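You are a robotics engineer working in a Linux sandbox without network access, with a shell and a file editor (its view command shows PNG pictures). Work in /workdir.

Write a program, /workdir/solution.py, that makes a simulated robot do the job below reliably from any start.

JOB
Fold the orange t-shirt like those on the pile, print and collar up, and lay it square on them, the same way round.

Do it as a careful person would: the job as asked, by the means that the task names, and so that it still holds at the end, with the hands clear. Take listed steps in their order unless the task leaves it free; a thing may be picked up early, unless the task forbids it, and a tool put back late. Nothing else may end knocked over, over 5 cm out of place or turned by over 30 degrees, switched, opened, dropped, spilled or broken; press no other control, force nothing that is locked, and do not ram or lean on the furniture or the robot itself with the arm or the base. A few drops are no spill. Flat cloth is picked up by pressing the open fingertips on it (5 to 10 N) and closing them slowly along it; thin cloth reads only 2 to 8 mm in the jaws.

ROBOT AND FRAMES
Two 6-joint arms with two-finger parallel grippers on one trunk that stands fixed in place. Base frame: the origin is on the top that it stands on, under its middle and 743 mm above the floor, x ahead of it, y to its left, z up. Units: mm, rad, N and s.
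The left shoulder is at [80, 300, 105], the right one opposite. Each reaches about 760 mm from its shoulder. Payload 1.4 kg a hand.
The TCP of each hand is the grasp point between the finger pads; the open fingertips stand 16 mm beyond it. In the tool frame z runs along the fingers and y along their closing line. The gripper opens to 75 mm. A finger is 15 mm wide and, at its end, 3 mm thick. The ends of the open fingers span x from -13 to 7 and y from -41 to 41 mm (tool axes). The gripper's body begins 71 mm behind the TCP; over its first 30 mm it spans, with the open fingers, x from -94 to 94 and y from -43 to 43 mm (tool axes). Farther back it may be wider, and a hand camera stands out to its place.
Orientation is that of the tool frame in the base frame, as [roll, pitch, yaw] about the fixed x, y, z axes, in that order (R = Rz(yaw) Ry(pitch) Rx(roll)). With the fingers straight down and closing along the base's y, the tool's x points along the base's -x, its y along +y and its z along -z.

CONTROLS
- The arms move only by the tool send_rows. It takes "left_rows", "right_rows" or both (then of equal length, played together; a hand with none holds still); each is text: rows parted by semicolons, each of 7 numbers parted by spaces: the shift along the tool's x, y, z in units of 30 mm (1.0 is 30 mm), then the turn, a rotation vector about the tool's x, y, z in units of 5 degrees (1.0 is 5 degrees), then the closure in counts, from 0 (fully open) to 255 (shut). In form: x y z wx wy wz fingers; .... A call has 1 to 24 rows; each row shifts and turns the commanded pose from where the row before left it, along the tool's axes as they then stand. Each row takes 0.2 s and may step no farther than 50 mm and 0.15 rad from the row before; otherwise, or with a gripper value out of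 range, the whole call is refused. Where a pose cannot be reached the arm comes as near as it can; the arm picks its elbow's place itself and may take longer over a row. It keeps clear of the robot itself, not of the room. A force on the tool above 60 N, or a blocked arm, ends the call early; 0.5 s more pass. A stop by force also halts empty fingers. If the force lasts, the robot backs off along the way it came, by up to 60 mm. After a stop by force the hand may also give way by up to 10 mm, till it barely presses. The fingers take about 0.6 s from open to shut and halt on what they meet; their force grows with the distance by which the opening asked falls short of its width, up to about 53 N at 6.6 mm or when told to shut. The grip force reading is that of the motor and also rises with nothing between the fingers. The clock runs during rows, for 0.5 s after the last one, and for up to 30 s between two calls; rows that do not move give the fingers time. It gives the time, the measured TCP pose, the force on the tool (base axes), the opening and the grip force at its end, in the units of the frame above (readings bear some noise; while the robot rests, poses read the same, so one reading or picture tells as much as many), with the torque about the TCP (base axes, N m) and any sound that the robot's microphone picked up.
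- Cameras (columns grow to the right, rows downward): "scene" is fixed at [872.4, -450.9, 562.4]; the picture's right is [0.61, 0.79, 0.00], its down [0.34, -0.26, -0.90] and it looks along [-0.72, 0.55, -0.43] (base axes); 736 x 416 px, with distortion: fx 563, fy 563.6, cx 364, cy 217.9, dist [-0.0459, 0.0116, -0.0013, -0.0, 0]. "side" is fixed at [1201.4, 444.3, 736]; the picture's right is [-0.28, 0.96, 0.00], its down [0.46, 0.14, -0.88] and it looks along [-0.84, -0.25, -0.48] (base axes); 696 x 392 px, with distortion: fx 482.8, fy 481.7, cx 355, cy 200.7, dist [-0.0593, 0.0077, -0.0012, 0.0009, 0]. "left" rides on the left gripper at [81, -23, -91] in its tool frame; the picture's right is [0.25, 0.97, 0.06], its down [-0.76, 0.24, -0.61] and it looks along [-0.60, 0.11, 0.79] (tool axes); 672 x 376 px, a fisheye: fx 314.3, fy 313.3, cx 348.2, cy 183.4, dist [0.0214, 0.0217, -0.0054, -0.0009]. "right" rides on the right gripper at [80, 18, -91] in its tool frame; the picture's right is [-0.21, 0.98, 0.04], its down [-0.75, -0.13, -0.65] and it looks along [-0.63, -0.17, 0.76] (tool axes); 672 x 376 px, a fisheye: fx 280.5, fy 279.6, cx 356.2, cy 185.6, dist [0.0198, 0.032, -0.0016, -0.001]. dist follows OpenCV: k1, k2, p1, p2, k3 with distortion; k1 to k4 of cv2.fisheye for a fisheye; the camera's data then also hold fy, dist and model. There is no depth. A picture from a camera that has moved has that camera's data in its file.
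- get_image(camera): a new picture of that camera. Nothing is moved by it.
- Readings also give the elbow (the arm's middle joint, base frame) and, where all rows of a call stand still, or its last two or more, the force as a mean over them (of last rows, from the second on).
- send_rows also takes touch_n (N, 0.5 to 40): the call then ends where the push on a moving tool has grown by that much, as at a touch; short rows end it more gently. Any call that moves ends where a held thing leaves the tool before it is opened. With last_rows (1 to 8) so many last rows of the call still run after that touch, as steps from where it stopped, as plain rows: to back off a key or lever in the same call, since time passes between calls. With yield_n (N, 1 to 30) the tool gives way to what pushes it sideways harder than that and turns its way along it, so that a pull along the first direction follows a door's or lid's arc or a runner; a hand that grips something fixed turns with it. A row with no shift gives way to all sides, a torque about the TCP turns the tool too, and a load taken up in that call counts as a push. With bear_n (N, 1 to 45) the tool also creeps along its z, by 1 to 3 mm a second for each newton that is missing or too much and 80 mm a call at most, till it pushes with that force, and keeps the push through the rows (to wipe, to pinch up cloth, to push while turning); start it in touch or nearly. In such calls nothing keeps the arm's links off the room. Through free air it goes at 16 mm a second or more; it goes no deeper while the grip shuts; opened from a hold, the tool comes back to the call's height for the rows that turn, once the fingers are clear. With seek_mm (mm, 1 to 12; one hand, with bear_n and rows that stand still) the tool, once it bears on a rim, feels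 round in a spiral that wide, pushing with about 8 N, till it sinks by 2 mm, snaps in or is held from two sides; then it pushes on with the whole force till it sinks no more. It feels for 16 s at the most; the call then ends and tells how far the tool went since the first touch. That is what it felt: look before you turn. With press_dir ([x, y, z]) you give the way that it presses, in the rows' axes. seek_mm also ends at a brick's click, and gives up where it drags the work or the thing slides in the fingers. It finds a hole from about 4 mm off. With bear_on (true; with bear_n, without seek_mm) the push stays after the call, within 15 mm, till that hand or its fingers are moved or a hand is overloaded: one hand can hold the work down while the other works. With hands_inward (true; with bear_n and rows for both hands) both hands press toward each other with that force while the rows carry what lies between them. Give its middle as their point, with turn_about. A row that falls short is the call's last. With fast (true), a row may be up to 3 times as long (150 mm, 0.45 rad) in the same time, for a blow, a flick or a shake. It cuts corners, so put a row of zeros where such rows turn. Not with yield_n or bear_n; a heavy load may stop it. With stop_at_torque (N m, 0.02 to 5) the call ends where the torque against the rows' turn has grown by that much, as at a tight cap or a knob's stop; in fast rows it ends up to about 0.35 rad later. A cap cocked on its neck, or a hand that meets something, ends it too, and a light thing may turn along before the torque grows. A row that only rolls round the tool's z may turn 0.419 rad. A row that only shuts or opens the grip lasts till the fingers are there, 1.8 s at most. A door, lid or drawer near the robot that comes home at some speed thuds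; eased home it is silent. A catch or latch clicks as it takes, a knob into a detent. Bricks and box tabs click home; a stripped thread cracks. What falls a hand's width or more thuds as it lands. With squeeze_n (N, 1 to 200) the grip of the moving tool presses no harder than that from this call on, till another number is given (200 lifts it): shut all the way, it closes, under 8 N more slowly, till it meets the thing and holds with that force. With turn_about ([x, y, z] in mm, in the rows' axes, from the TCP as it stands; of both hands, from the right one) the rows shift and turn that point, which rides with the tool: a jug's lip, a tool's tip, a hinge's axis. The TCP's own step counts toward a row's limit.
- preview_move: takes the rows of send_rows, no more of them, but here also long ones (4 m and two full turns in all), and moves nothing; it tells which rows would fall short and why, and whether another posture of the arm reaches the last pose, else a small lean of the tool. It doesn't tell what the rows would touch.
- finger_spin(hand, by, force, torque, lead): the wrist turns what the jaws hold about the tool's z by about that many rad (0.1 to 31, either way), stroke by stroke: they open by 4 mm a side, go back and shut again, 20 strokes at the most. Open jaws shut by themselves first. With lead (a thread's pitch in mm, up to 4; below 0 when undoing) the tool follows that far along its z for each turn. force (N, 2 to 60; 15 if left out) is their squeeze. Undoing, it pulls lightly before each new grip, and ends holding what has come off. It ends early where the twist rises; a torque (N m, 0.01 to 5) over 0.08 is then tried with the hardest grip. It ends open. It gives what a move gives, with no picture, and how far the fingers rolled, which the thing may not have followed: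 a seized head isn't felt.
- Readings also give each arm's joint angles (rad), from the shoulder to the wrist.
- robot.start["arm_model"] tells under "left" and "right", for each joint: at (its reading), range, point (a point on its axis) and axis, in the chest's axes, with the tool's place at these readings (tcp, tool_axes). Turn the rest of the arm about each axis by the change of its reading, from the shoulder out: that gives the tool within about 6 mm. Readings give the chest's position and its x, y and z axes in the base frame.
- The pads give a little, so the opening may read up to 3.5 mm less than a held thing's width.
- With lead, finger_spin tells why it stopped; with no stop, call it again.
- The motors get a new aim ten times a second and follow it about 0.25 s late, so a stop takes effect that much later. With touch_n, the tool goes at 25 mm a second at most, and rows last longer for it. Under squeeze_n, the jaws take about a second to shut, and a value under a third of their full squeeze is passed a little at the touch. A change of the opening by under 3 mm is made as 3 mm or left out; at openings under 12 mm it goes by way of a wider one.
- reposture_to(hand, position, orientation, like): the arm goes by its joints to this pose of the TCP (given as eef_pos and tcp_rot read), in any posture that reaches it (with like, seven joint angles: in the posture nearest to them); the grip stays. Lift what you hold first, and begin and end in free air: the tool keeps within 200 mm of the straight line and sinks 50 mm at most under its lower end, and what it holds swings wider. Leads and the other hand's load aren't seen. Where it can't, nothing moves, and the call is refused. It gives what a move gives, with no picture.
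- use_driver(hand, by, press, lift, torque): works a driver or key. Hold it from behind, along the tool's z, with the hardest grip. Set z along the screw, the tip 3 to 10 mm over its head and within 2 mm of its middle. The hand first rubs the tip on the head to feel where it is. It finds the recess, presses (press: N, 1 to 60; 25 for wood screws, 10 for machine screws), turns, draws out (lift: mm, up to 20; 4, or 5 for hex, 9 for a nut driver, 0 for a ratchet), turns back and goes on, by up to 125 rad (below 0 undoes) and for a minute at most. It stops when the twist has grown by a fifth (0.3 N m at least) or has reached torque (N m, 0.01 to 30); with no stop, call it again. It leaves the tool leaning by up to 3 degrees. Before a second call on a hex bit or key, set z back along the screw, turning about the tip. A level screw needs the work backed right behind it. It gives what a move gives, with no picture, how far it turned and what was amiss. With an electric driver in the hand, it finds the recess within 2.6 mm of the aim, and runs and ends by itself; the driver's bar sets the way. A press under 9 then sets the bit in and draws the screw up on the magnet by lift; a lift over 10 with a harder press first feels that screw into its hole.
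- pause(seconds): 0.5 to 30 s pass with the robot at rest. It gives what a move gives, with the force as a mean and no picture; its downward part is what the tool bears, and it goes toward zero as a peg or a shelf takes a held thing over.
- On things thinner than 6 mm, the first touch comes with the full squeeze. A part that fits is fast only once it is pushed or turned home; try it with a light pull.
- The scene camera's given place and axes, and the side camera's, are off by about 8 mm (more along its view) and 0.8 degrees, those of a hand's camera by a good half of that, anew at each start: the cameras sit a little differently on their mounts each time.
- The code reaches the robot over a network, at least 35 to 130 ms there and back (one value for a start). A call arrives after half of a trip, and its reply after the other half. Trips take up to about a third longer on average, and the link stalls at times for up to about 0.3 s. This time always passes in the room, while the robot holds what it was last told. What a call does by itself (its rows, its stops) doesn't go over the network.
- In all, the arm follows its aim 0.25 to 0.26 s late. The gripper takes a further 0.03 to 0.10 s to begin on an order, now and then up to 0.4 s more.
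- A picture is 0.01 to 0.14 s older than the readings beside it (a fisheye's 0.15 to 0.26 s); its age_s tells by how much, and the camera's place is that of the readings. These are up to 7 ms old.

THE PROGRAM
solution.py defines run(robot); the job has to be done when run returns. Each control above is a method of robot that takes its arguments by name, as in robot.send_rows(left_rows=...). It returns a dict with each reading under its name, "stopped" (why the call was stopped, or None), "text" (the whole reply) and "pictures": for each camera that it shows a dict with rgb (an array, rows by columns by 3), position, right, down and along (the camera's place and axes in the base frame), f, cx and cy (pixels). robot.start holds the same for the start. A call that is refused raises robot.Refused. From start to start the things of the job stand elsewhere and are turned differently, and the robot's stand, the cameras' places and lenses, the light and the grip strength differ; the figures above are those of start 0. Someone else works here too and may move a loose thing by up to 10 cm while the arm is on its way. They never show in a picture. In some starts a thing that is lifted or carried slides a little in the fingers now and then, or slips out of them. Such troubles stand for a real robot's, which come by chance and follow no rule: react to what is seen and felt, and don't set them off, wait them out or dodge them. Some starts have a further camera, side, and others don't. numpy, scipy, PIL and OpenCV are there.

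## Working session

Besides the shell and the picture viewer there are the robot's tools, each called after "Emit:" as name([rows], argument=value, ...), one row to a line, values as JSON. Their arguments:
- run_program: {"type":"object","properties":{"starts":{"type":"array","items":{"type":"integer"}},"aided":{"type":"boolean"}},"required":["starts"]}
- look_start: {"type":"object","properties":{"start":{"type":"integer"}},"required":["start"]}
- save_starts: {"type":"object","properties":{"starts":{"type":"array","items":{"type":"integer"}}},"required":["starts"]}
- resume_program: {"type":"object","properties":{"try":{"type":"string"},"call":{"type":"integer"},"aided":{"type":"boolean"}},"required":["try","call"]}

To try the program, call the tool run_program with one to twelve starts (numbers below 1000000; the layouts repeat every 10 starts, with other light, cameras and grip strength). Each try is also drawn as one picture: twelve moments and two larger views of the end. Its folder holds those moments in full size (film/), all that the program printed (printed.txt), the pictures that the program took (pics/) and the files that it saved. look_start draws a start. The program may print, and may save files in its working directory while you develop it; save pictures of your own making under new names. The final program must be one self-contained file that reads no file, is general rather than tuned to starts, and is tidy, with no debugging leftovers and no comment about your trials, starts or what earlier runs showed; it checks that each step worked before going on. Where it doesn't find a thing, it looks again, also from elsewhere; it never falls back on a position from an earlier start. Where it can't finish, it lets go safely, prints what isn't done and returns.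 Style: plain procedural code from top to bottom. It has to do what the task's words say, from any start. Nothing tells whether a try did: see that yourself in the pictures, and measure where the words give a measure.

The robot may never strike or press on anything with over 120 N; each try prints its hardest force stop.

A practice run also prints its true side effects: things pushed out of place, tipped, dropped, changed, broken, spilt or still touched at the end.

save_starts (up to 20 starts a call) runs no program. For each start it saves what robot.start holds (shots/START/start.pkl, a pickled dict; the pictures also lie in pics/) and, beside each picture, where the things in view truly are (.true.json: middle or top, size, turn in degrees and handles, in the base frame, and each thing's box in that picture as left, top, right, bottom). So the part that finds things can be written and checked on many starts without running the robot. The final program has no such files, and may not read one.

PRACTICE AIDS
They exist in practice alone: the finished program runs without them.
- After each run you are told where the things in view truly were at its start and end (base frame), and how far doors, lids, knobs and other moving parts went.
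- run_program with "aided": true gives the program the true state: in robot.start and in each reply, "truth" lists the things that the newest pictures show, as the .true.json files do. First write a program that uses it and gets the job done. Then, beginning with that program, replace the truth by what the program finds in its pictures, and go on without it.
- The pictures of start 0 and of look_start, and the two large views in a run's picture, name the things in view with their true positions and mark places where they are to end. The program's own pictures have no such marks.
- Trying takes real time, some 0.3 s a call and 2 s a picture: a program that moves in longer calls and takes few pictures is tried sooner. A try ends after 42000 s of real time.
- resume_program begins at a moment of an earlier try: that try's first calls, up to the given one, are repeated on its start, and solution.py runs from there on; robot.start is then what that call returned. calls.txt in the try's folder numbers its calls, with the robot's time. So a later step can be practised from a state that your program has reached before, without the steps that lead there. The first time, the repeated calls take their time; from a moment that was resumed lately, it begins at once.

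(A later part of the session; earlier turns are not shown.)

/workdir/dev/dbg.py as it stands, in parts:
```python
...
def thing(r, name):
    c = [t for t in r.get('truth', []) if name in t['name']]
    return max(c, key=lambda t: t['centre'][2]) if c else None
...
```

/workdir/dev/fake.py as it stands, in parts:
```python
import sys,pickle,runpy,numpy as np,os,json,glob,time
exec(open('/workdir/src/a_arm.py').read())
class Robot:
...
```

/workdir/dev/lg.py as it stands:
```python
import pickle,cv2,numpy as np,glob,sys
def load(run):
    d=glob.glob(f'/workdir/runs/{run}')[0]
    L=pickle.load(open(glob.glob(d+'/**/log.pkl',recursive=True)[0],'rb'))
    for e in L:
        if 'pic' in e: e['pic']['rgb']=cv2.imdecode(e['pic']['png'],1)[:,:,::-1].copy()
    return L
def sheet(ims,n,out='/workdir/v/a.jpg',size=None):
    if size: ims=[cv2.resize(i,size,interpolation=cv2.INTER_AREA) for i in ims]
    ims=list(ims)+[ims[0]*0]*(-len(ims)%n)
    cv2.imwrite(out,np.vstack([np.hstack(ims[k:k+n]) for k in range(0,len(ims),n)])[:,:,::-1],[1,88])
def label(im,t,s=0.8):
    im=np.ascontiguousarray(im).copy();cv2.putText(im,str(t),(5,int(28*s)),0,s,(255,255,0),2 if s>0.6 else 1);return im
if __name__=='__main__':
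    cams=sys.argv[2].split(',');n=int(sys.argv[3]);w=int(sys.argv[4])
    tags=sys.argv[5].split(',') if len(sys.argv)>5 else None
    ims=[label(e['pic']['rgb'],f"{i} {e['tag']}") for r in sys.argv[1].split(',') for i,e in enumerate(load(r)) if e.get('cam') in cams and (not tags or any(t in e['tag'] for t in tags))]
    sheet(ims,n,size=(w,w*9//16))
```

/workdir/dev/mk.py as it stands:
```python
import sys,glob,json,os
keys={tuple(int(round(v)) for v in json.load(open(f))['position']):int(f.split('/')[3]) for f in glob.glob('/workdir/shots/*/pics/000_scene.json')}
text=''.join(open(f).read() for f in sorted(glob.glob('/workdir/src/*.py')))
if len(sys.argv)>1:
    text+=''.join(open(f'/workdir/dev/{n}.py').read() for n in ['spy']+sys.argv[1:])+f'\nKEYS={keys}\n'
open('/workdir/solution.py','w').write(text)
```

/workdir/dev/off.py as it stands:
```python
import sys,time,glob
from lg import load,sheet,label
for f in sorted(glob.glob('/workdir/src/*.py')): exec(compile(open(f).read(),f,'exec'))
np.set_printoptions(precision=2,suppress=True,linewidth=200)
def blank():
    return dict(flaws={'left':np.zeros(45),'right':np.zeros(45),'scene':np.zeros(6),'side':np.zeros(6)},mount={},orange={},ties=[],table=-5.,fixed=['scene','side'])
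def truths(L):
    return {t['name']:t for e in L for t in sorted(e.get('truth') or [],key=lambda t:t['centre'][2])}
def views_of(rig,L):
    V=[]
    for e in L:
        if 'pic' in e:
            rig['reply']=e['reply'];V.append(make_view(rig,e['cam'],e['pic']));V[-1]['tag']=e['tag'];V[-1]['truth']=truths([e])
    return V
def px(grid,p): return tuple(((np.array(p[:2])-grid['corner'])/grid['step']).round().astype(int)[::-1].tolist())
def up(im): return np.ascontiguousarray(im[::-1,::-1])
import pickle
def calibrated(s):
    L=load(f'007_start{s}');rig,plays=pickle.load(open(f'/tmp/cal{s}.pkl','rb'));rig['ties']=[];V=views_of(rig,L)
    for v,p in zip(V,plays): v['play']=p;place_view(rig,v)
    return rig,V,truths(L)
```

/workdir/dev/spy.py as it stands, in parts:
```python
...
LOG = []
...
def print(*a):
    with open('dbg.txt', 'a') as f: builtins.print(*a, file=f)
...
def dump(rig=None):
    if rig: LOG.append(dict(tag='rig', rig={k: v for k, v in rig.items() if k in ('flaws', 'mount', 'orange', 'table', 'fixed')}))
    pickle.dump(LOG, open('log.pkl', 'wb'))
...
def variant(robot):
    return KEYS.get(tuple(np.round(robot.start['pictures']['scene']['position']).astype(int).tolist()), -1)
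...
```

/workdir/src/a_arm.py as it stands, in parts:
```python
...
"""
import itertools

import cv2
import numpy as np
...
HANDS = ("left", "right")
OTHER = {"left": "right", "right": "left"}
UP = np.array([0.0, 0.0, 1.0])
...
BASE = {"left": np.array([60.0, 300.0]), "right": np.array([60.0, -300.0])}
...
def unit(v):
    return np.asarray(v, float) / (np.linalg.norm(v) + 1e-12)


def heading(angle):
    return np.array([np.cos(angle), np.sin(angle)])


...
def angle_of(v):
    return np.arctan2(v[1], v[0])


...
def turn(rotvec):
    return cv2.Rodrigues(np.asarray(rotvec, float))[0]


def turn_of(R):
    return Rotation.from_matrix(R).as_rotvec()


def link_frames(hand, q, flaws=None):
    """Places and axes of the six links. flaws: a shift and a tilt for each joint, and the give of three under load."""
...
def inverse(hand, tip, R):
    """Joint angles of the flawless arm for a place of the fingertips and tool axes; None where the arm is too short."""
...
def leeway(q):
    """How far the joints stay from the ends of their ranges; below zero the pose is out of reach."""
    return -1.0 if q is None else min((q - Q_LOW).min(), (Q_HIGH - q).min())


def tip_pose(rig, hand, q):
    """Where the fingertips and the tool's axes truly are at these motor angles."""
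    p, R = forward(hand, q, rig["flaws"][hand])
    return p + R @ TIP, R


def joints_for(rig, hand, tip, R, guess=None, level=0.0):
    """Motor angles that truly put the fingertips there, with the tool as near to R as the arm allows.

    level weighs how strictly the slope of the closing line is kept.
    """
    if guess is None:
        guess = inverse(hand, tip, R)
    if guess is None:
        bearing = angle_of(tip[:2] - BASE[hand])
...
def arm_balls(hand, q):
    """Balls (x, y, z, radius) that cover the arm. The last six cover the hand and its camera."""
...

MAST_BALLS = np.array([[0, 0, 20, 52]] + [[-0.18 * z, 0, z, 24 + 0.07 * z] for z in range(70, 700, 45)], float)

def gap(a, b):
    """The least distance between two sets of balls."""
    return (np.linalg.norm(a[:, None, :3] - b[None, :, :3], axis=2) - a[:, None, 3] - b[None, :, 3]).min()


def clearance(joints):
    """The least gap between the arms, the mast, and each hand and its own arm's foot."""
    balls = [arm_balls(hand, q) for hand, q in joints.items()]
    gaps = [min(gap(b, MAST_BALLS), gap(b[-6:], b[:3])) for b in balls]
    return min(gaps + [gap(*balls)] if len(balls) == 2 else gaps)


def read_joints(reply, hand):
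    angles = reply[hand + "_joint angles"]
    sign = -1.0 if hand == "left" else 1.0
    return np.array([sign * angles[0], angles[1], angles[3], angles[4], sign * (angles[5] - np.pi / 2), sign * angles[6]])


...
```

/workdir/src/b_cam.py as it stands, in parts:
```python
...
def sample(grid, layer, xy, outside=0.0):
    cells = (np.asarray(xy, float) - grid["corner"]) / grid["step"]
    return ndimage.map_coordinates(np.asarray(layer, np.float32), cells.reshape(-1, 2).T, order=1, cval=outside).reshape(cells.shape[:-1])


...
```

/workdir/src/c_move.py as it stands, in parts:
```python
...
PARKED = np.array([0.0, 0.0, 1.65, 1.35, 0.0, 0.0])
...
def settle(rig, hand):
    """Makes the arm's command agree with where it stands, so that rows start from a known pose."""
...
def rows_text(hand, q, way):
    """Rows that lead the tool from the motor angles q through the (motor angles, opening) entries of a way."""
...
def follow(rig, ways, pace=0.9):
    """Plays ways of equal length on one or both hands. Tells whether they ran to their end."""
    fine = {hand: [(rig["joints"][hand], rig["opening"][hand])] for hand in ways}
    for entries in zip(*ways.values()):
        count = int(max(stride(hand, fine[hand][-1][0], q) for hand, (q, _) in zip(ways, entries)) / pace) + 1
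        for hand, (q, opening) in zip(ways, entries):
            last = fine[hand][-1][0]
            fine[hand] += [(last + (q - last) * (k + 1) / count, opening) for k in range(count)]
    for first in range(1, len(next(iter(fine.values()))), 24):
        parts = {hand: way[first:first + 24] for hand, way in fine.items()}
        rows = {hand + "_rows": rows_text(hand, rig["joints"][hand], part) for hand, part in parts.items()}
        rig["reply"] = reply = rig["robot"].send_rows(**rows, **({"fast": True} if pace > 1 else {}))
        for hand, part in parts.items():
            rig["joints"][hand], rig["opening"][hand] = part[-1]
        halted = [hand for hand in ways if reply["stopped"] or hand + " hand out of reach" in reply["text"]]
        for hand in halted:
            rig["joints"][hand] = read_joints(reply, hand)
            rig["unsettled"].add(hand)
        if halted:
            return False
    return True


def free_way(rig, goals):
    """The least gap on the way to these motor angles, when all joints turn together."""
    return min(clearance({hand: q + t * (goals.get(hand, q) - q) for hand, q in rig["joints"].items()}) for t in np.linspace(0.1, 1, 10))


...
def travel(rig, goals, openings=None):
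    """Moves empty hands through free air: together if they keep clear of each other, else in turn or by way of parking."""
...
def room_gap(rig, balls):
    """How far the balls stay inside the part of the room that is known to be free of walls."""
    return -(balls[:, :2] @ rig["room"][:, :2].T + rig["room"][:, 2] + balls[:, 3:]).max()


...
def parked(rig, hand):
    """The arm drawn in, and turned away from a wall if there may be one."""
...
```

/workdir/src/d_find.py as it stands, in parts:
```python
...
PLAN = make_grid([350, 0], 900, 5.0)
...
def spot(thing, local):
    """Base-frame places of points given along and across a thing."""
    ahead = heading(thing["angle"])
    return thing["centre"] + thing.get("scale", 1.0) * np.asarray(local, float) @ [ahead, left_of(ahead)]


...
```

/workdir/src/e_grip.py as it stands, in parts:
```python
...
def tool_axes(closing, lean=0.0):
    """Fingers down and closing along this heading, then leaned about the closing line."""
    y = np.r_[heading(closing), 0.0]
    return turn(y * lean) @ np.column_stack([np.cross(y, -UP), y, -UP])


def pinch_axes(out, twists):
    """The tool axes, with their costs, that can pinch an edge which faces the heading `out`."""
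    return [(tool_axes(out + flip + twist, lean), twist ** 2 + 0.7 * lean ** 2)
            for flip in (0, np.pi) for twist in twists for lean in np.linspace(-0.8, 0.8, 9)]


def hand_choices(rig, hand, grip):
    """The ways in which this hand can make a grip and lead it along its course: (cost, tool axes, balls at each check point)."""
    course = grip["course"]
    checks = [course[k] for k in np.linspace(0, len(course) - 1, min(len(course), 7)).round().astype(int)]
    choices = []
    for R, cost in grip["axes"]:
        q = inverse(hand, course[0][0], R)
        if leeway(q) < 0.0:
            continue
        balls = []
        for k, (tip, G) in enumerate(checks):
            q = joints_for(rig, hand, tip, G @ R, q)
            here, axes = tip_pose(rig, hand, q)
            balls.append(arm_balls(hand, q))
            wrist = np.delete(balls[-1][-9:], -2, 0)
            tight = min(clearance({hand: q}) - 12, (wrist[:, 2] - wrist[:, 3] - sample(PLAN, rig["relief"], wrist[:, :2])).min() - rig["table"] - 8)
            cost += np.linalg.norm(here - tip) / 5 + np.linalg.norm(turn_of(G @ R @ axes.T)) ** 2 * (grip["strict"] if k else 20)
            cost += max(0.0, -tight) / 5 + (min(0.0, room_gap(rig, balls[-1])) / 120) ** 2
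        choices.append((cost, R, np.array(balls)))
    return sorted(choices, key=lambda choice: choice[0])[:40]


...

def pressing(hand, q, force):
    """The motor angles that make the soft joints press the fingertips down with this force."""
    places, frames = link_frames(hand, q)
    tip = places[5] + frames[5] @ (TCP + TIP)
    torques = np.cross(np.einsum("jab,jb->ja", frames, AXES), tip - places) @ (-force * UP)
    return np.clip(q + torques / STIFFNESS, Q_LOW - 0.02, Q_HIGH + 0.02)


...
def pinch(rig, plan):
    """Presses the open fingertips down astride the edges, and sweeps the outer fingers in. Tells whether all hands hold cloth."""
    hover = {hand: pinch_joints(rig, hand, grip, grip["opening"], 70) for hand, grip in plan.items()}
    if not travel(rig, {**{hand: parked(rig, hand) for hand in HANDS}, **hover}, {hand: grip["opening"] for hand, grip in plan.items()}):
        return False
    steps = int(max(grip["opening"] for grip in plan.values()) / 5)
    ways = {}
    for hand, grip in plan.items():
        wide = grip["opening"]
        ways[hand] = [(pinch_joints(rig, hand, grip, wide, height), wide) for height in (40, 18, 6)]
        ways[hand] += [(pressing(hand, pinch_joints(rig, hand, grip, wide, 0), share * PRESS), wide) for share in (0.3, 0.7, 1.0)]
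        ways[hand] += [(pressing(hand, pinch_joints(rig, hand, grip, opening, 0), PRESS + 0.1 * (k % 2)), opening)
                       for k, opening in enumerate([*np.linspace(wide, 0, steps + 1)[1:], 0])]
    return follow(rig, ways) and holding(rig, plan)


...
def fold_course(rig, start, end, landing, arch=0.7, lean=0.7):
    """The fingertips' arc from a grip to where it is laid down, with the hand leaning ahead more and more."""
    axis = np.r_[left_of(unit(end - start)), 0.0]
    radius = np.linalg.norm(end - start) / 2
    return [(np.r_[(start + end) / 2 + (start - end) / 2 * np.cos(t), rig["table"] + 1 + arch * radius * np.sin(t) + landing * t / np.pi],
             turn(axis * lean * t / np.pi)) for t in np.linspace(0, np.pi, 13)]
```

View /workdir/v/a.jpg

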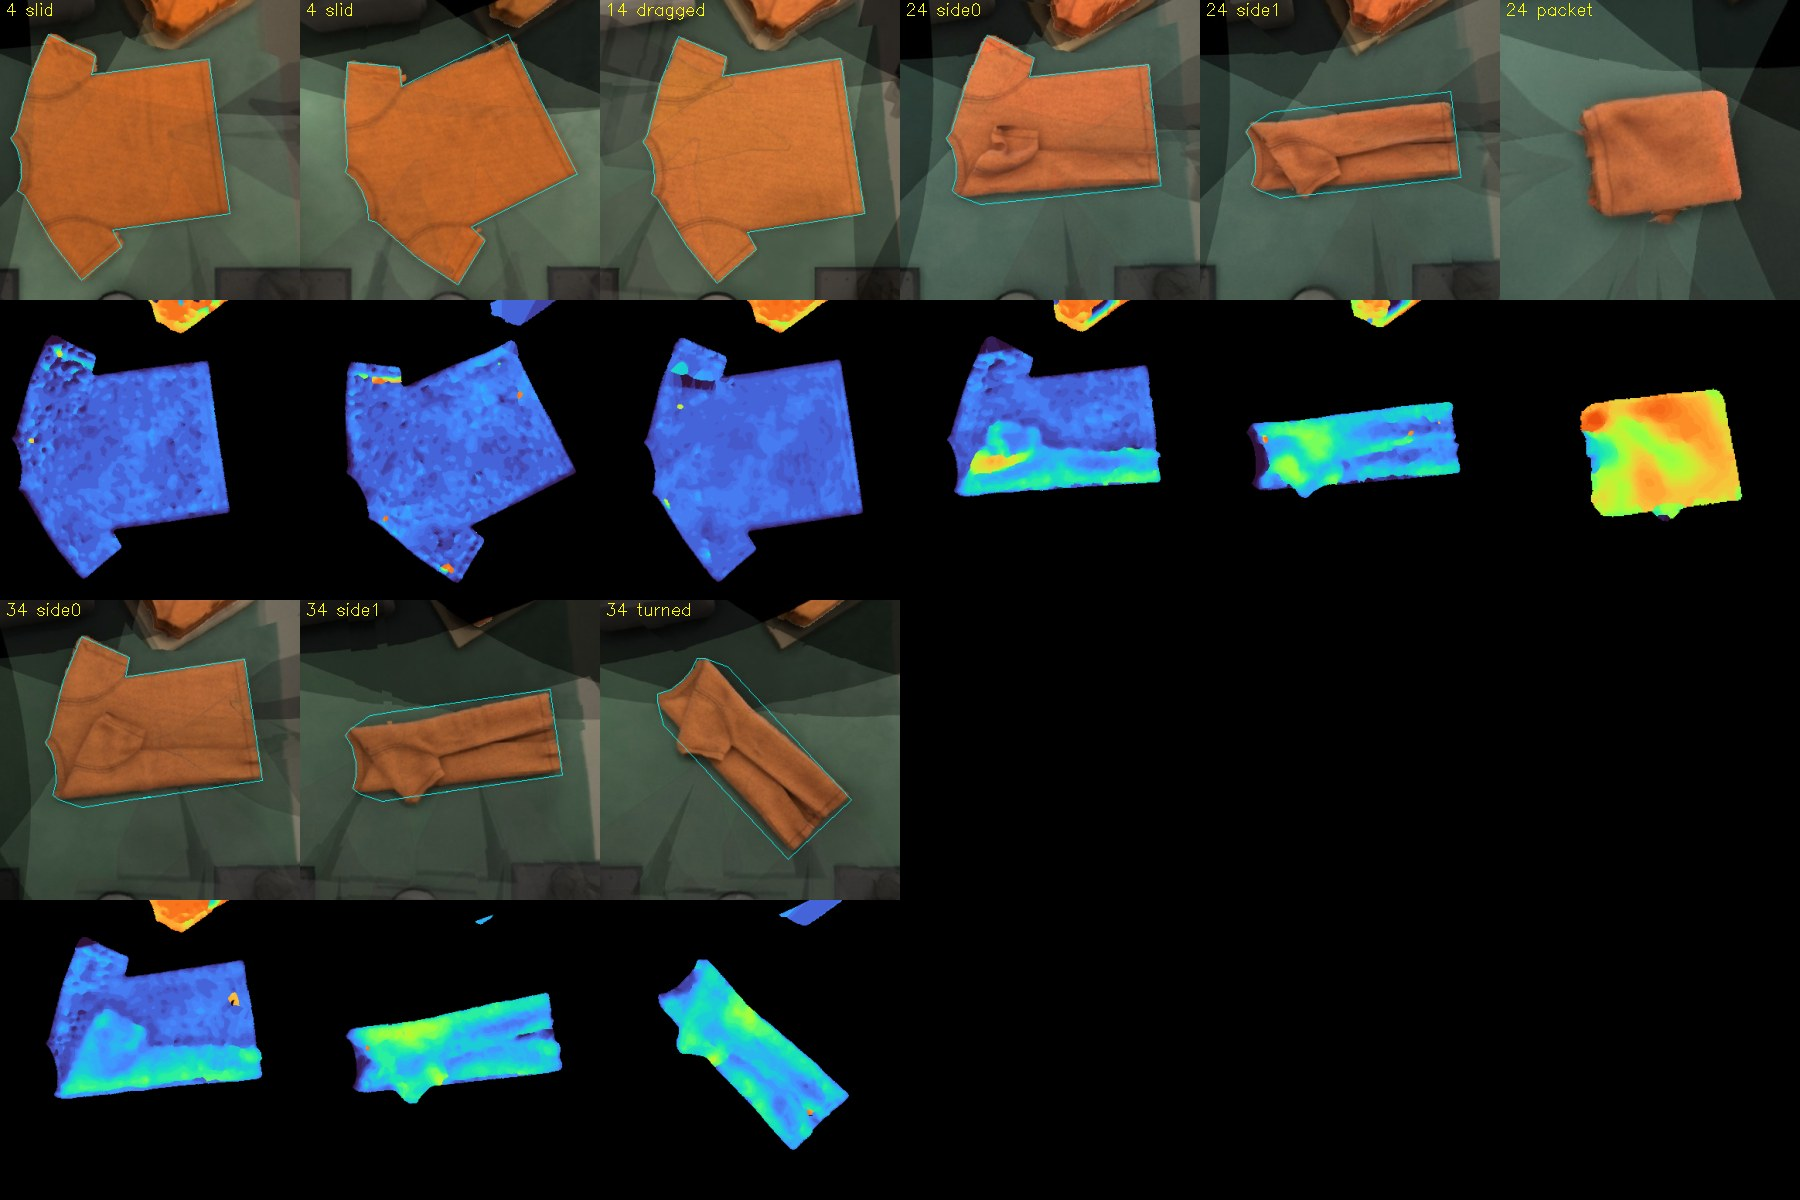

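View /workdir/v/b.jpg

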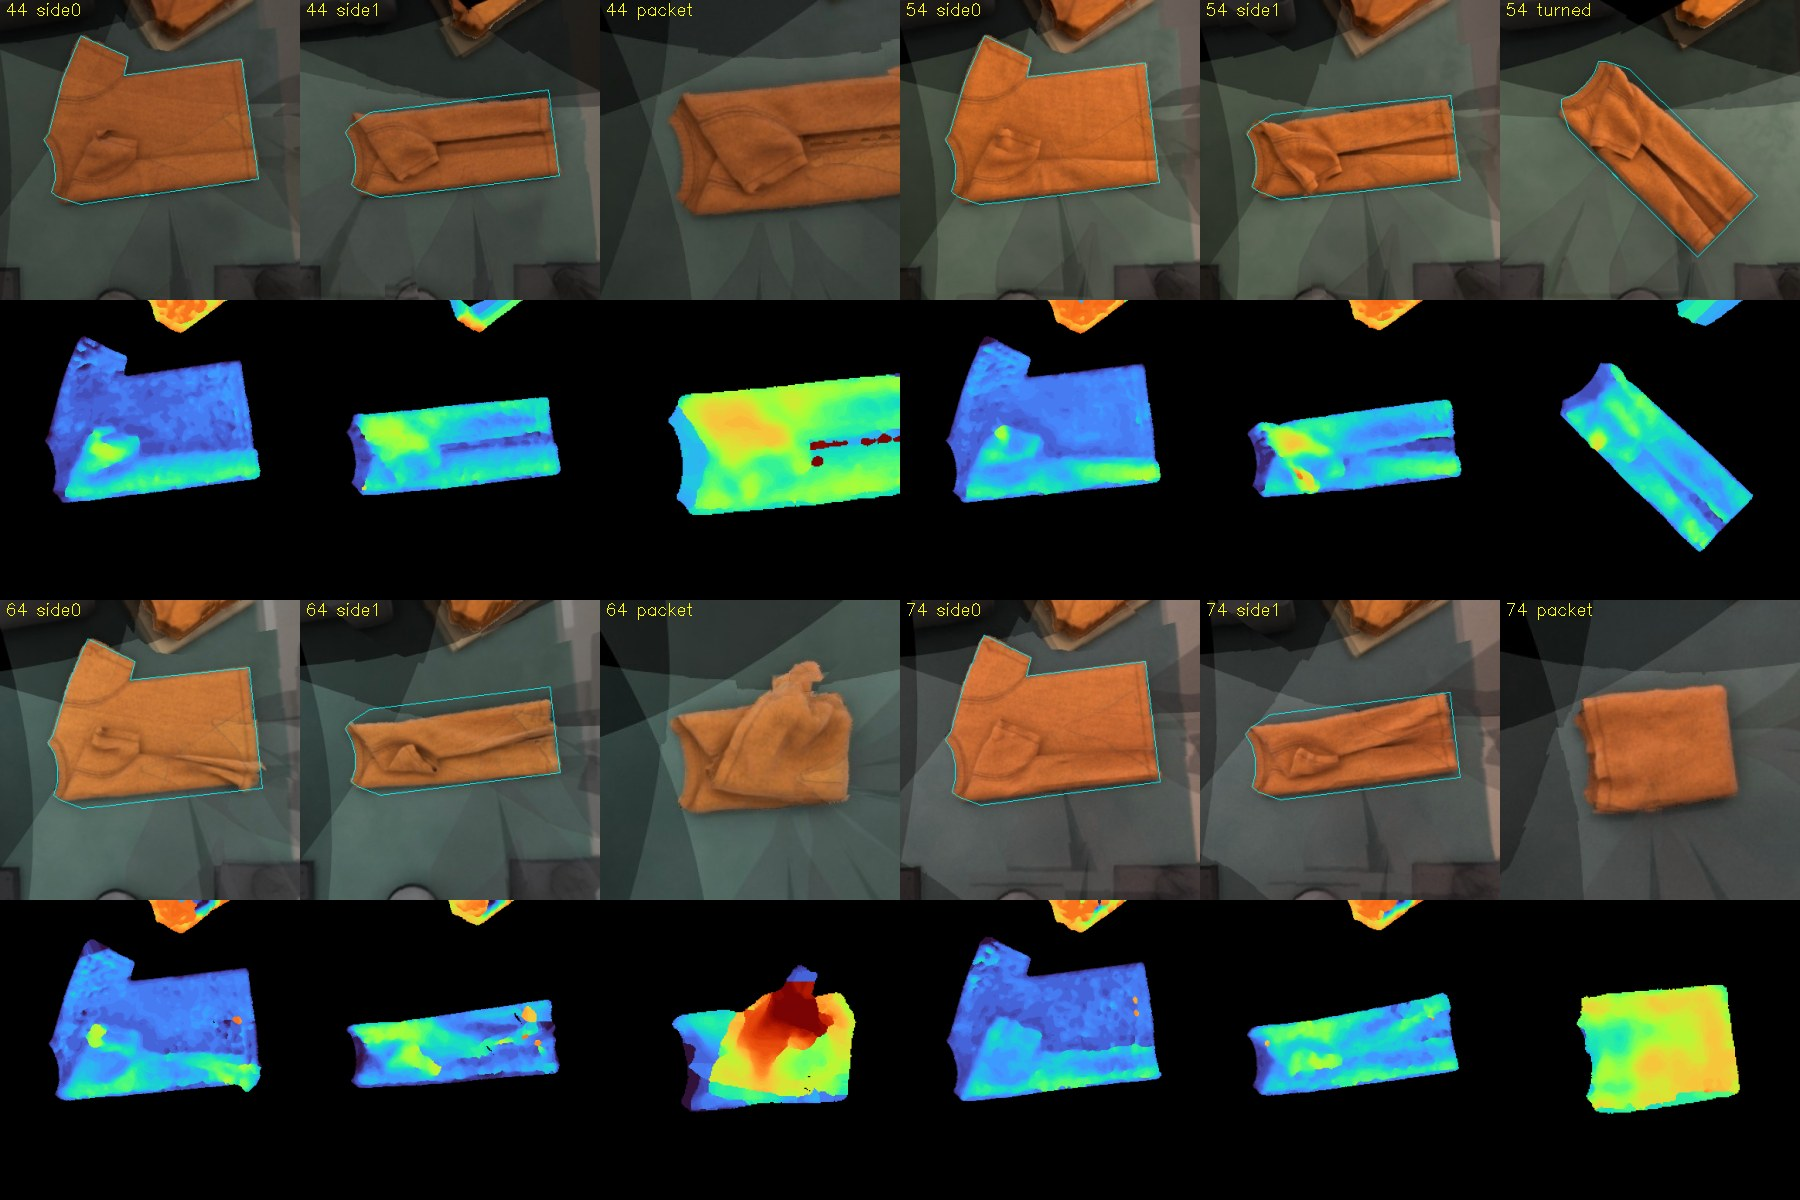

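```bash
cd /workdir/dev && cat > e3.py <<'EOF'

def rand_q(rng, hand, tip):
    for _ in range(300):
        R = turn(np.r_[heading(rng.uniform(0, 6.28)), 0] * rng.uniform(0, 1.3) ** 1.3) @ tool_axes(rng.uniform(0, 6.28))
        q = inverse(hand, tip, R)
        if leeway(q) > 0.03: return q
def main(rig):
    import re
    V = variant(rig['robot']); rng = np.random.default_rng(V)
    for h in HANDS: settle(rig, h)
    follow(rig, {h: [(np.array([0, .1, 1.6, 1.3, 0, 0]), 40)] for h in HANDS})
    out = []
    while len(out) < (5 if V < 0 else 450):
        mode = V % 4
        if mode <= 1:
            c = np.array([rng.uniform(150, 520), rng.uniform(-200, 200), rng.uniform(10, 120)]); d = np.r_[heading(rng.uniform(0, 3.14)), 0] * rng.uniform(20, 90)
            goals = {'left': rand_q(rng, 'left', c + d), 'right': rand_q(rng, 'right', c - d)}
        else:
            h = HANDS[len(out) % 2]
            xy = heading(rng.uniform(-1.6, 1.6)) * rng.uniform(40, 150) + (BASE[h] if mode == 3 else 0)
            goals = {h: rand_q(rng, h, np.r_[xy, rng.uniform(0, 150)])}
        if any(q is None for q in goals.values()): continue
        ts = np.r_[np.linspace(.1, .6, 6), np.linspace(.625, 1, 18)]
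        ways = {h: [(rig['joints'][h] + t * (q - rig['joints'][h]), 40) for t in ts] for h, q in goals.items()}
        try: text = rig['robot'].preview_move(**{h + '_rows': rows_text(h, rig['joints'][h], w) for h, w in ways.items()})['text']
        except rig['robot'].Refused as e: text = 'refused ' + str(e)
        out.append(({h: np.array([q for q, _ in w]) for h, w in ways.items()}, text))
    LOG.append(dict(tag='guard', out=out))
EOF
python3 mk.py e3
```

```text
(no output)
```

Emit:
run_program(starts=[1,5,18,11])

```text
start 1: the program ran to its end; ended at 68 s after 453 calls; force stops 0; side effects: none; picture: runs/009_start1/film.png
truly, at the start (base frame, mm): orange club t-shirt middle [317.0, 246.0, -3.0], its own corners (two of the hem, then the upper outer ends) [[100.0, 114.0, -4.0], [126.0, 414.0, -3.0], [438.0, 466.0, -2.0], [398.0, 7.0, -2.0]], the middle of its top edge [497.0, 230.0, -4.0], 100% lying open; folded club t-shirt middle [428.0, 577.0, 35.0]; folded club t-shirt middle [425.0, 574.0, 16.0]; shirt board middle [425.0, 575.0, 0.0], turned 84.0 degrees; shirt basket middle [119.0, 616.0, 27.0], turned 87.0 degrees
truly, at the end (base frame, mm): orange club t-shirt middle [317.0, 246.0, -3.0], its own corners (two of the hem, then the upper outer ends) [[100.0, 114.0, -4.0], [126.0, 414.0, -3.0], [438.0, 466.0, -2.0], [398.0, 7.0, -2.0]], the middle of its top edge [497.0, 230.0, -4.0], 100% lying open; folded club t-shirt middle [428.0, 577.0, 35.0]; folded club t-shirt middle [425.0, 574.0, 16.0]; shirt board middle [425.0, 575.0, 0.0], turned 84.0 degrees; shirt basket middle [119.0, 616.0, 27.0], turned 87.0 degrees

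start 5: the program ran to its end; ended at 40 s after 453 calls; force stops 0; side effects: none; picture: runs/009_start5/film.png
truly, at the start (base frame, mm): orange club t-shirt middle [316.0, 153.0, -3.0], its own corners (two of the hem, then the upper outer ends) [[72.0, 101.0, -4.0], [193.0, 377.0, -4.0], [429.0, 189.0, 15.0], [323.0, -92.0, -4.0]], the middle of its top edge [484.0, 89.0, -4.0], 99% lying open; folded club t-shirt middle [502.0, 456.0, 35.0]; folded club t-shirt middle [499.0, 453.0, 15.0]; shirt board middle [499.0, 454.0, 0.0], turned 83.0 degrees; shirt basket middle [249.0, 554.0, 26.0], turned 78.0 degrees
truly, at the end (base frame, mm): orange club t-shirt middle [316.0, 153.0, -3.0], its own corners (two of the hem, then the upper outer ends) [[72.0, 101.0, -4.0], [193.0, 377.0, -4.0], [429.0, 189.0, 15.0], [323.0, -92.0, -4.0]], the middle of its top edge [484.0, 89.0, -4.0], 99% lying open; folded club t-shirt middle [502.0, 456.0, 35.0]; folded club t-shirt middle [499.0, 453.0, 15.0]; shirt board middle [499.0, 454.0, 0.0], turned 83.0 degrees; shirt basket middle [249.0, 554.0, 26.0], turned 78.0 degrees

start 18: the program ran to its end; ended at 38 s after 453 calls; force stops 0; side effects: none; picture: runs/009_start18/film.png
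truly, at the start (base frame, mm): orange club t-shirt middle [321.0, 184.0, -6.0], its own corners (two of the hem, then the upper outer ends) [[575.0, 197.0, -6.0], [409.0, -55.0, -6.0], [109.0, 47.0, -5.0], [363.0, 432.0, -5.0]], the middle of its top edge [170.0, 283.0, -6.0], 100% lying open; folded club t-shirt middle [587.0, 413.0, 33.0]; folded club t-shirt middle [583.0, 410.0, 14.0]; shirt board middle [583.0, 411.0, -2.0], turned 81.0 degrees; shirt basket middle [332.0, 605.0, 25.0], turned 64.0 degrees
truly, at the end (base frame, mm): orange club t-shirt middle [321.0, 184.0, -6.0], its own corners (two of the hem, then the upper outer ends) [[575.0, 197.0, -6.0], [409.0, -55.0, -6.0], [109.0, 47.0, -5.0], [363.0, 432.0, -5.0]], the middle of its top edge [170.0, 283.0, -6.0], 100% lying open; folded club t-shirt middle [587.0, 413.0, 33.0]; folded club t-shirt middle [583.0, 410.0, 14.0]; shirt board middle [583.0, 411.0, -2.0], turned 81.0 degrees; shirt basket middle [332.0, 605.0, 25.0], turned 64.0 degrees

start 11: the program ran to its end; ended at 54 s after 453 calls; force stops 0; side effects: none; picture: runs/009_start11/film.png
truly, at the start (base frame, mm): orange club t-shirt middle [317.0, 246.0, -3.0], its own corners (two of the hem, then the upper outer ends) [[100.0, 114.0, -4.0], [126.0, 414.0, -3.0], [438.0, 466.0, -2.0], [398.0, 7.0, -2.0]], the middle of its top edge [497.0, 230.0, -4.0], 100% lying open; folded club t-shirt middle [428.0, 577.0, 35.0]; folded club t-shirt middle [425.0, 574.0, 16.0]; shirt board middle [425.0, 575.0, 0.0], turned 84.0 degrees; shirt basket middle [119.0, 616.0, 27.0], turned 87.0 degrees
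truly, at the end (base frame, mm): orange club t-shirt middle [317.0, 246.0, -3.0], its own corners (two of the hem, then the upper outer ends) [[100.0, 114.0, -4.0], [126.0, 414.0, -3.0], [438.0, 466.0, -2.0], [398.0, 7.0, -2.0]], the middle of its top edge [497.0, 230.0, -4.0], 100% lying open; folded club t-shirt middle [428.0, 577.0, 35.0]; folded club t-shirt middle [425.0, 574.0, 16.0]; shirt board middle [425.0, 575.0, 0.0], turned 84.0 degrees; shirt basket middle [119.0, 616.0, 27.0], turned 87.0 degrees
```

```bash
cd /workdir/dev && cat > t11.py <<'EOF'
from off import *
import re,collections
D={}
for s in (1,5,18,11):
    out=[e for e in load(f'009_start{s}') if e['tag']=='guard'][0]['out'];rows=[]
    cnt=collections.Counter()
    for w,t in out:
        m=re.search(r'\(row (\d+): ([^;]*);',t)
        cnt[m.group(2)[:40] if m else t[:30]]+=1
        if t.startswith('refused'): continue
        k=int(m.group(1))-1 if m else 24
        rows.append((w,k,m.group(2) if m else ''))
    print(s,cnt.most_common(7));D[s]=rows
    print([t for _,t in out if 'short' in t][0][:400])
home=np.array([0,.1,1.6,1.3,0,0])
def parts(w,k):
    b={h:arm_balls(h,w[h][k]) for h in w}
    return [gap(*b.values()) if len(b)==2 else 999,min(gap(x,MAST_BALLS) for x in b.values()),min(gap(x[-6:],x[:3]) for x in b.values())]
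for s,j,word in ((1,0,'other'),(5,0,'other'),(18,1,'body'),(11,2,'')):
    hit=[(parts(w,k-1)[j],parts(w,k)[j]) for w,k,r in D[s] if 6<k<24 and word in r and 'meet' in r]
    free=[min(parts(w,i)[j] for i in range(k)) for w,k,r in D[s] if k>0]
    print(s,len(hit),'last free',np.percentile([h[0] for h in hit],[0,10,50,90,100]),'first hit',np.percentile([h[1] for h in hit],[0,10,50,90,98,100]),'free',np.percentile(free,[0,5,25]))
pickle.dump(D,open('/tmp/guard.pkl','wb'))
EOF
python3 t11.py
```

```text
1 [('every row is in reach', 309), ('the arm would meet the other arm', 127), ("the arm would meet the robot's body", 14)]
left hand would fall short: row 10, 11 (row 10: the arm would meet the other arm; short by 9.0 mm and 0.035 rad; another posture of the arm reaches the last pose)
right hand would fall short: row 9, 10 (row 9: the arm would meet the other arm; short by 4.0 mm and 0.035 rad; another posture of the arm reaches the last pose)
5 [('every row is in reach', 319), ('the arm would meet the other arm', 124), ("the arm would meet the robot's body", 7)]
right hand would fall short: row 12 (row 12: the arm would meet the other arm; short by 14.0 mm and 0.052 rad; another posture of the arm reaches the last pose)
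18 [('every row is in reach', 247), ("the arm would meet the robot's body", 203)]
left hand would fall short: row 19, 20, 21, 22, 23, 24 (row 19: the arm would meet the robot's body; short by 7.0 mm and 0.035 rad; no clear posture reaches the last pose from here; it does with the tool turned by [-0.105, 0.087, -0.227] rad about the base axes)
11 [("the arm would meet the robot's body", 245), ('every row is in reach', 205)]
left hand would fall short: row 9, 10, 11, 12, 13, 14, 15, 16, 17, 18, 19, 20, 21, 22, 23, 24 (row 9: the arm would meet the robot's body; short by 10.0 mm and 0.052 rad; no clear posture reaches the last pose from here)
1 118 last free [-46.09 -17.87  -1.15  14.71  29.76] first hit [-58.87 -26.51 -10.22   4.12  20.55  22.12] free [-77.06 -49.96 -10.89]
5 117 last free [-62.9  -16.97   2.41  13.18  28.18] first hit [-59.42 -21.09  -7.95   2.09   8.89  15.6 ] free [-76.85 -50.4   -8.6 ]
18 203 last free [-52.29 -27.7   -2.66  22.88 112.09] first hit [-66.12 -40.35 -12.71  12.16  84.7  108.79] free [-52.29 -31.36 -10.64]
11 225 last free [-32.1  -17.76   1.88  35.53  87.07] first hit [-33.99 -21.12  -1.2   31.44  53.64  82.72] free [-32.1  -18.38  -4.8 ]
```

```bash
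cd /workdir/dev && cat > t12.py <<'EOF'
from off import *
import re
S=[]
for s in (1,5,18,11):
    for w,t in [e for e in load(f'009_start{s}') if e['tag']=='guard'][0]['out']:
        ms=re.findall(r'\(row (\d+): ([^;]*);',t);k,r=min([(int(a)-1,b) for a,b in ms]+[(24,'')])
        home=np.array([0,.1,1.6,1.3,0,0])
        F=lambda i:[link_frames(h,w[h][i] if h in w else home) for h in HANDS]
        if k>0: S.append((F(k-1),0,s))
        if k>12: S.append((F(k-4),0,s))
        if 0<k<24: S.append((F(k),1 if 'other' in r else 2,s))
P=np.array([[f[0] for f in s[0]] for s in S]);Rm=np.array([[f[1] for f in s[0]] for s in S]);Y=np.array([s[1] for s in S]);st=np.array([s[2] for s in S])
B0=np.array([[0,0,0,-60,45],[1,0,0,0,45],[1,0,0,66,45],[1,0,0,132,40],[1,0,0,198,40],[2,0,0,0,45],[2,-45,0,60,40],[2,-60,0,122,40],[2,-60,0,184,40],[3,0,0,0,42],[4,0,0,0,40],[3,-50,0,74,40],
 [5,0,0,45,38],[5,0,28,90,38],[5,0,-28,90,38],[5,25,0,130,30],[5,42,0,168,20],[5,125,0,73,20],[5,75,0,80,20],[5,-40,0,85,20]],float)
O0=np.array([[0,0,20,52],[-13,0,70,29],[-23,0,125,30],[-32,0,180,32],[-43,0,240,34],[-54,0,300,36],[60,240,-10,40],[60,360,-10,40]],float)
link=B0[:,0].astype(int);n=len(B0)
def gaps(x):
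    B=B0[:,1:]+x[:4*n].reshape(-1,4);O=O0+x[4*n:].reshape(-1,4);O=np.r_[O,O[-2:]*[1,-1,1,1]]
    C=P[:,:,link]+np.einsum('shjab,jb->shja',Rm[:,:,link],B[:,:3]);r=B[:,3]
    aa=(np.linalg.norm(C[:,0,6:,None]-C[:,1,None,6:],axis=3)-r[6:,None]-r[6:]).min((1,2))
    ob=(np.linalg.norm(C[:,:,8:,None]-O[:,:3],axis=4)-r[8:,None]-O[:,3]).min((1,2,3))
    own=(np.linalg.norm(C[:,:,10:,None]-C[:,:,None,:5],axis=4)-r[10:,None]-r[:5]).min((1,2,3))
    return aa,np.minimum(ob,own)
def res(x):
    aa,bo=gaps(x)
    return np.r_[np.where(Y==0,np.maximum(1-np.minimum(aa,bo),0),2*np.maximum(np.where(Y==1,aa,bo)+1,0)),x*0.12]
x=np.zeros(4*(n+len(O0)))
r=least_squares(lambda y:res(y-100),x+100,loss='soft_l1',f_scale=4,diff_step=.003,max_nfev=25);x=r.x-100
print(np.c_[link,B0[:,1:]+x[:4*n].reshape(-1,4)].round().astype(int).tolist());print((O0+x[4*n:].reshape(-1,4)).round().astype(int).tolist())
aa,bo=gaps(x)
print('arm hits',np.percentile(aa[Y==1],[50,90,98,100]),'body hits',np.percentile(bo[Y==2],[50,90,95,98,100]),'free',np.percentile(aa[Y==0],[0,2,5]),np.percentile(bo[Y==0],[0,2,5]))
EOF
time python3 t12.py
```

```text
[[0, 6, 4, -62, 48], [1, 2, -6, 2, 55], [1, 1, 0, 67, 41], [1, -3, -6, 134, 47], [1, 0, 0, 198, 40], [2, 0, 0, 0, 45], [2, 77, -8, -35, 59], [2, -76, -6, 119, 19], [2, -35, 2, 179, 6], [3, -45, 22, -74, 24], [4, 3, 1, -7, 24], [3, -84, 0, 81, 27], [5, -33, 1, 25, 5], [5, -37, 45, 95, 7], [5, -30, -33, 109, 14], [5, 55, 42, 88, 4], [5, 34, 0, 164, 20], [5, 125, -5, 54, 18], [5, 68, -26, 89, 11], [5, -55, 11, 73, 7]]
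[[-3, -1, 35, 59], [-12, -1, 71, 30], [-19, -1, 114, 40], [-36, -7, 194, 30], [-30, 4, 255, 11], [-68, 16, 342, 22], [71, 224, 39, 41], [57, 365, 41, 53]]
arm hits [-1.84 11.65 24.22 29.91] body hits [-4.5   2.89  4.68  8.04 16.25] free [-41.3  -10.55  -2.5 ] [-37.95  -8.51  -2.4 ]
real	2m25.876s
user	2m21.586s
sys	0m8.138s
```

```bash
cd /workdir && python3 - <<'EOF'
s=open('src/a_arm.py').read()
s=s.replace("MAST_BALLS = np.array([[0, 0, 20, 52]] + [[-0.18 * z, 0, z, 24 + 0.07 * z] for z in range(70, 700, 45)], float)",
"MAST_BALLS = np.array([[0, 0, 28, 56]] + [[-0.2 * z, 0, z, 26 + 0.03 * z] for z in range(70, 700, 45)], float)\nSTAND_BALLS = np.r_[MAST_BALLS, [[60, y, 15, 45] for y in (-365, -235, 235, 365)]]")
s=s.replace("gaps = [min(gap(b, MAST_BALLS), gap(b[-6:], b[:3])) for b in balls]","gaps = [min(gap(b[5:], STAND_BALLS), gap(b[-8:], b[:4])) for b in balls]")
s=s.replace('''def joints_for(rig, hand, tip, R, guess=None, level=0.0):''','''FLAWLESS = {"flaws": dict.fromkeys(HANDS)}


def joints_for(rig, hand, tip, R, guess=None, level=0.0):''')
s=s.replace("import itertools\n","import itertools\nimport re\n")
open('src/a_arm.py','w').write(s)

s=open('src/c_move.py').read()
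a=s.index('        for hand, part in parts.items():\n            rig["joints"]');b=s.index('def free_way')
s=s[:a]+'''        short = dict(re.findall(r"(left|right) hand out of reach[^:]*: row (\\d+)", reply["text"]))
        for hand, part in parts.items():
            rig["joints"][hand], rig["opening"][hand] = part[min([len(part), *map(int, short.values())]) - 1]
            if reply["stopped"] or hand in short:
                rig["joints"][hand] = read_joints(reply, hand)
        if reply["stopped"] or short:
            rig["unsettled"].update(ways)
            return False
    return True


def within_reach(rig, ways):
    """Whether the robot would let the arms take these motor angles, one after the other."""
    rows = {}
    for hand, way in ways.items():
        q = rig["joints"][hand]
        rows[hand + "_rows"] = rows_text(hand, q, [(q, 40.0) for q in [*np.linspace(q, way[0], 9)[1:-1], *way]])
    try:
        text = rig["robot"].preview_move(**rows)["text"]
    except rig["robot"].Refused:
        return True
    return all(int(row) < 8 for listed in re.findall(r"fall short: row ([\\d, ]+)", text) for row in listed.split(","))


'''+s[b:]
open('src/c_move.py','w').write(s)

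s=open('src/e_grip.py').read()
a=s.index('def hand_choices');b=s.index('def pressing')
s=s[:a]+'''def check_points(grip):
    course = grip["course"]
    return [course[k] for k in np.linspace(0, len(course) - 1, min(len(course), 7)).round().astype(int)]


def hand_choices(rig, hand, grip):
    """The ways in which this hand can make a grip and lead it along its course: (cost, tool axes, balls at each check point)."""
    choices = []
    for R, cost in grip["axes"]:
        q = inverse(hand, grip["course"][0][0], grip["course"][0][1] @ R)
        if leeway(q) < 0.0:
            continue
        balls = []
        for tip, G in check_points(grip):
            exact = inverse(hand, tip, G @ R)
            q = exact if leeway(exact) >= 0 and abs(exact[5] - q[5]) < 2 else joints_for(FLAWLESS, hand, tip, G @ R, q)
            here, axes = tip_pose(FLAWLESS, hand, q)
            balls.append(arm_balls(hand, q))
            wrist = np.delete(balls[-1][-9:], [-3, -2], 0)
            below = (wrist[:, 2] - wrist[:, 3] - sample(PLAN, rig["relief"], wrist[:, :2])).min() - rig["table"]
            cost += np.linalg.norm(here - tip) / 5 + grip["strict"] * np.linalg.norm(turn_of(G @ R @ axes.T)) ** 2
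            cost += (min(0.0, own_gap(balls[-1]) - 30, below - 15) / 22) ** 2 + (min(0.0, room_gap(rig, balls[-1])) / 200) ** 2
        choices.append((cost, R, np.array(balls)))
    return sorted(choices, key=lambda choice: choice[0])[:40]


def plan_grips(rig, grips, hands=HANDS):
    """Ways to share one or two grips among the hands, the cheapest first: (cost, each hand's grip with its tool axes)."""
    plans = []
    for order in itertools.permutations(hands, len(grips)):
        resting = arm_balls(OTHER[order[0]], parked(rig, OTHER[order[0]]))[None]
        for picks in itertools.product(*(hand_choices(rig, hand, grip) for hand, grip in zip(order, grips))):
            a, b = picks[0][2][:, 6:], picks[1][2][:, 6:] if len(picks) == 2 else resting
            between = (np.linalg.norm(a[:, :, None, :3] - b[:, None, :, :3], axis=3) - a[:, :, None, 3] - b[:, None, :, 3]).min()
            cost = sum(pick[0] for pick in picks) + (min(0.0, between - 35) / 20) ** 2
            plans.append((cost, {hand: {**grip, "R": pick[1]} for hand, grip, pick in zip(order, grips, picks)}))
    return sorted(plans, key=lambda plan: plan[0])


def course_joints(rig, hand, grip, course, q=None):
    way = []
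    for tip, G in course:
        q = joints_for(rig, hand, tip, G @ grip["R"], q)
        way.append(q)
    return way


def choose(rig, plans, limit):
    """The cheapest of the plans that the robot can follow, or None if all of those cost more than the limit."""
    for cost, plan in [plans[k] for k in (0, 1, 2, 4, 7, 11, 16, 24, 36, 54, 80, 120) if k < len(plans)]:
        if cost < limit and within_reach(rig, {hand: course_joints(rig, hand, grip, check_points(grip)) for hand, grip in plan.items()}):
            return plan
    return None


def approach(rig, goals, openings):
    """Brings hands to the given motor angles, two of them from apart. A hand without a goal is parked."""
    poses = {hand: tip_pose(rig, hand, q) for hand, q in goals.items()}
    first = {hand: goals.get(hand, parked(rig, hand)) for hand in HANDS}
    if len(goals) == 2 and free_way(rig, goals) < 40:
        for hand, (tip, R) in poses.items():
            first[hand] = joints_for(rig, hand, tip + 80 * unit(tip - poses[OTHER[hand]][0]) + 25 * UP, R, goals[hand])
    return travel(rig, first, openings) and follow(rig, {hand: [(q, openings[hand])] for hand, q in goals.items()})


'''+s[b:]
s=s.replace('''    if not travel(rig, {**{hand: parked(rig, hand) for hand in HANDS}, **hover}, {hand''','''    if not approach(rig, hover, {hand''')
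s+='''

def slide_course(rig, at, thing, goal):
    """The course of a point of a thing that is slid to another place and angle."""
    angle = goal["angle"] - thing["angle"]
    return [(np.r_[thing["centre"] + t * (goal["centre"] - thing["centre"]) + turn(UP * angle * t)[:2, :2] @ (at - thing["centre"]),
                   rig["table"] + 2], turn(UP * angle * t)) for t in np.linspace(0, 1, 13)]


def slide(rig, plan):
    """Presses open fingertips lightly on the cloth and slides it along."""
    ways = {}
    for hand, grip in plan.items():
        q, ways[hand] = None, []
        first, last = grip["course"][0], grip["course"][-1]
        stops = [(first, height) for height in (90, 45, 20, 6, 0)] + [(stop, 0) for stop in grip["course"]] + [(last, height) for height in (0, 5, 25, 90)]
        for (tip, G), height in stops:
            q = joints_for(rig, hand, tip + height * UP, G @ grip["R"], q, level=300)
            ways[hand].append((q if height else pressing(hand, q, 3.5), grip["opening"]))
    return (approach(rig, {hand: way[0][0] for hand, way in ways.items()}, {hand: grip["opening"] for hand, grip in plan.items()})
            and follow(rig, ways, pace=0.6))
'''
open('src/e_grip.py','w').write(s)
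s=open('src/a_arm.py').read()
a=s.index('def clearance');b=s.index('def read_joints')
s=s[:a]+'''def own_gap(balls):
    """The least gap of an arm to the robot's stand, and of its hand to its own upper arm."""
    return min(gap(balls[5:], STAND_BALLS), gap(balls[-8:], balls[:4]))


def clearance(joints):
    """The least gap between any parts of the robot."""
    balls = [arm_balls(hand, q) for hand, q in joints.items()]
    return min(gap(*balls), *map(own_gap, balls))


'''+s[b:]
open('src/a_arm.py','w').write(s)
EOF
cd dev && cat > t13.py <<'EOF'
from off import *
from multiprocessing import Pool
rig=blank();rig.update(relief=np.zeros(PLAN['xy'].shape[:2]),room=np.array([[1,0,-9999.]]),joints={h:PARKED for h in HANDS})
def G(sh,at,toward,end,land,lean,tw=(-.5,0,.5)):
    out=unit(spot(sh,toward)-sh['centre'])
    return dict(out=out,axes=pinch_axes(angle_of(out),tw),strict=.3,course=fold_course(rig,spot(sh,at),spot(sh,end),land,.72,lean))
def f(a):
    sh=dict(centre=np.array(a[:2],float),angle=np.radians(a[2]))
    c=lambda g:min([9.9]+[p[0] for p in plan_grips(rig,g)[:1]])
    return c([G(sh,(-170,55*d),(-1,0),(145,55*d),35,.7) for d in (1,-1)]),max(c([G(sh,(89,205*d),(-.53,.85*d),(89,-23*d),20,.9),G(sh,(-178,129*d),(0,d),(-178,53*d),18,.9)]) for d in (1,-1))
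A=range(0,181,20)
with Pool(2) as p:
    for x in (260,320,380):
        for y in (-100,0,100):
            r=np.array(p.map(f,[(x,y,a) for a in A]));print(x,y,'half',r[:,0].round(1),'side',r[:,1].round(1),flush=True)
EOF
export OMP_NUM_THREADS=1; time python3 t13.py
```

```text
260 -100 half [3.9 2.7 1.7 2.8 3.3 9.9 9.9 2.7 1.2 3.3] side [9.9 9.9 9.9 9.9 9.9 3.8 0.4 7.5 9.9 9.9]
260 0 half [1.5 2.8 1.3 1.1 1.2 3.6 1.2 2.7 2.5 1.2] side [1.1 7.7 9.9 1.9 0.6 3.4 8.1 0.5 0.3 1.1]
260 100 half [3.9 1.  1.5 1.4 1.6 1.2 1.6 4.2 3.9 3.3] side [9.9 2.9 1.9 8.9 9.9 0.7 1.8 4.6 9.9 9.9]
320 -100 half [0.9 0.8 0.8 1.1 1.8 9.9 9.9 9.9 1.  1.1] side [1.8 9.9 9.9 9.9 9.9 0.5 0.3 1.3 5.9 9.9]
320 0 half [0.7 0.7 1.1 1.1 1.1 2.9 3.3 0.9 0.9 0.4] side [0.4 0.7 7.6 6.4 0.9 0.3 0.6 1.7 1.4 0.6]
320 100 half [0.9 1.4 1.2 1.6 1.3 2.4 0.7 1.  0.7 1.1] side [1.8 0.9 0.5 0.6 1.6 0.5 3.8 9.9 9.9 9.9]
380 -100 half [1.  1.  1.  1.4 4.3 9.9 9.9 9.9 9.9 0.9] side [1.4 9.9 9.9 9.9 9.9 1.3 0.2 0.8 2.7 9.9]
380 0 half [1.  1.  1.1 1.4 2.3 4.9 5.4 9.9 1.5 0.5] side [0.6 2.8 9.9 9.9 9.9 0.4 4.1 9.9 9.9 1.4]
380 100 half [1.  1.3 1.6 1.9 1.9 3.7 4.6 4.2 0.7 0.9] side [1.4 1.6 3.8 4.4 3.1 0.8 9.9 9.9 9.9 9.9]
real	1m6.746s
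user	1m56.701s
sys	0m0.075s
```

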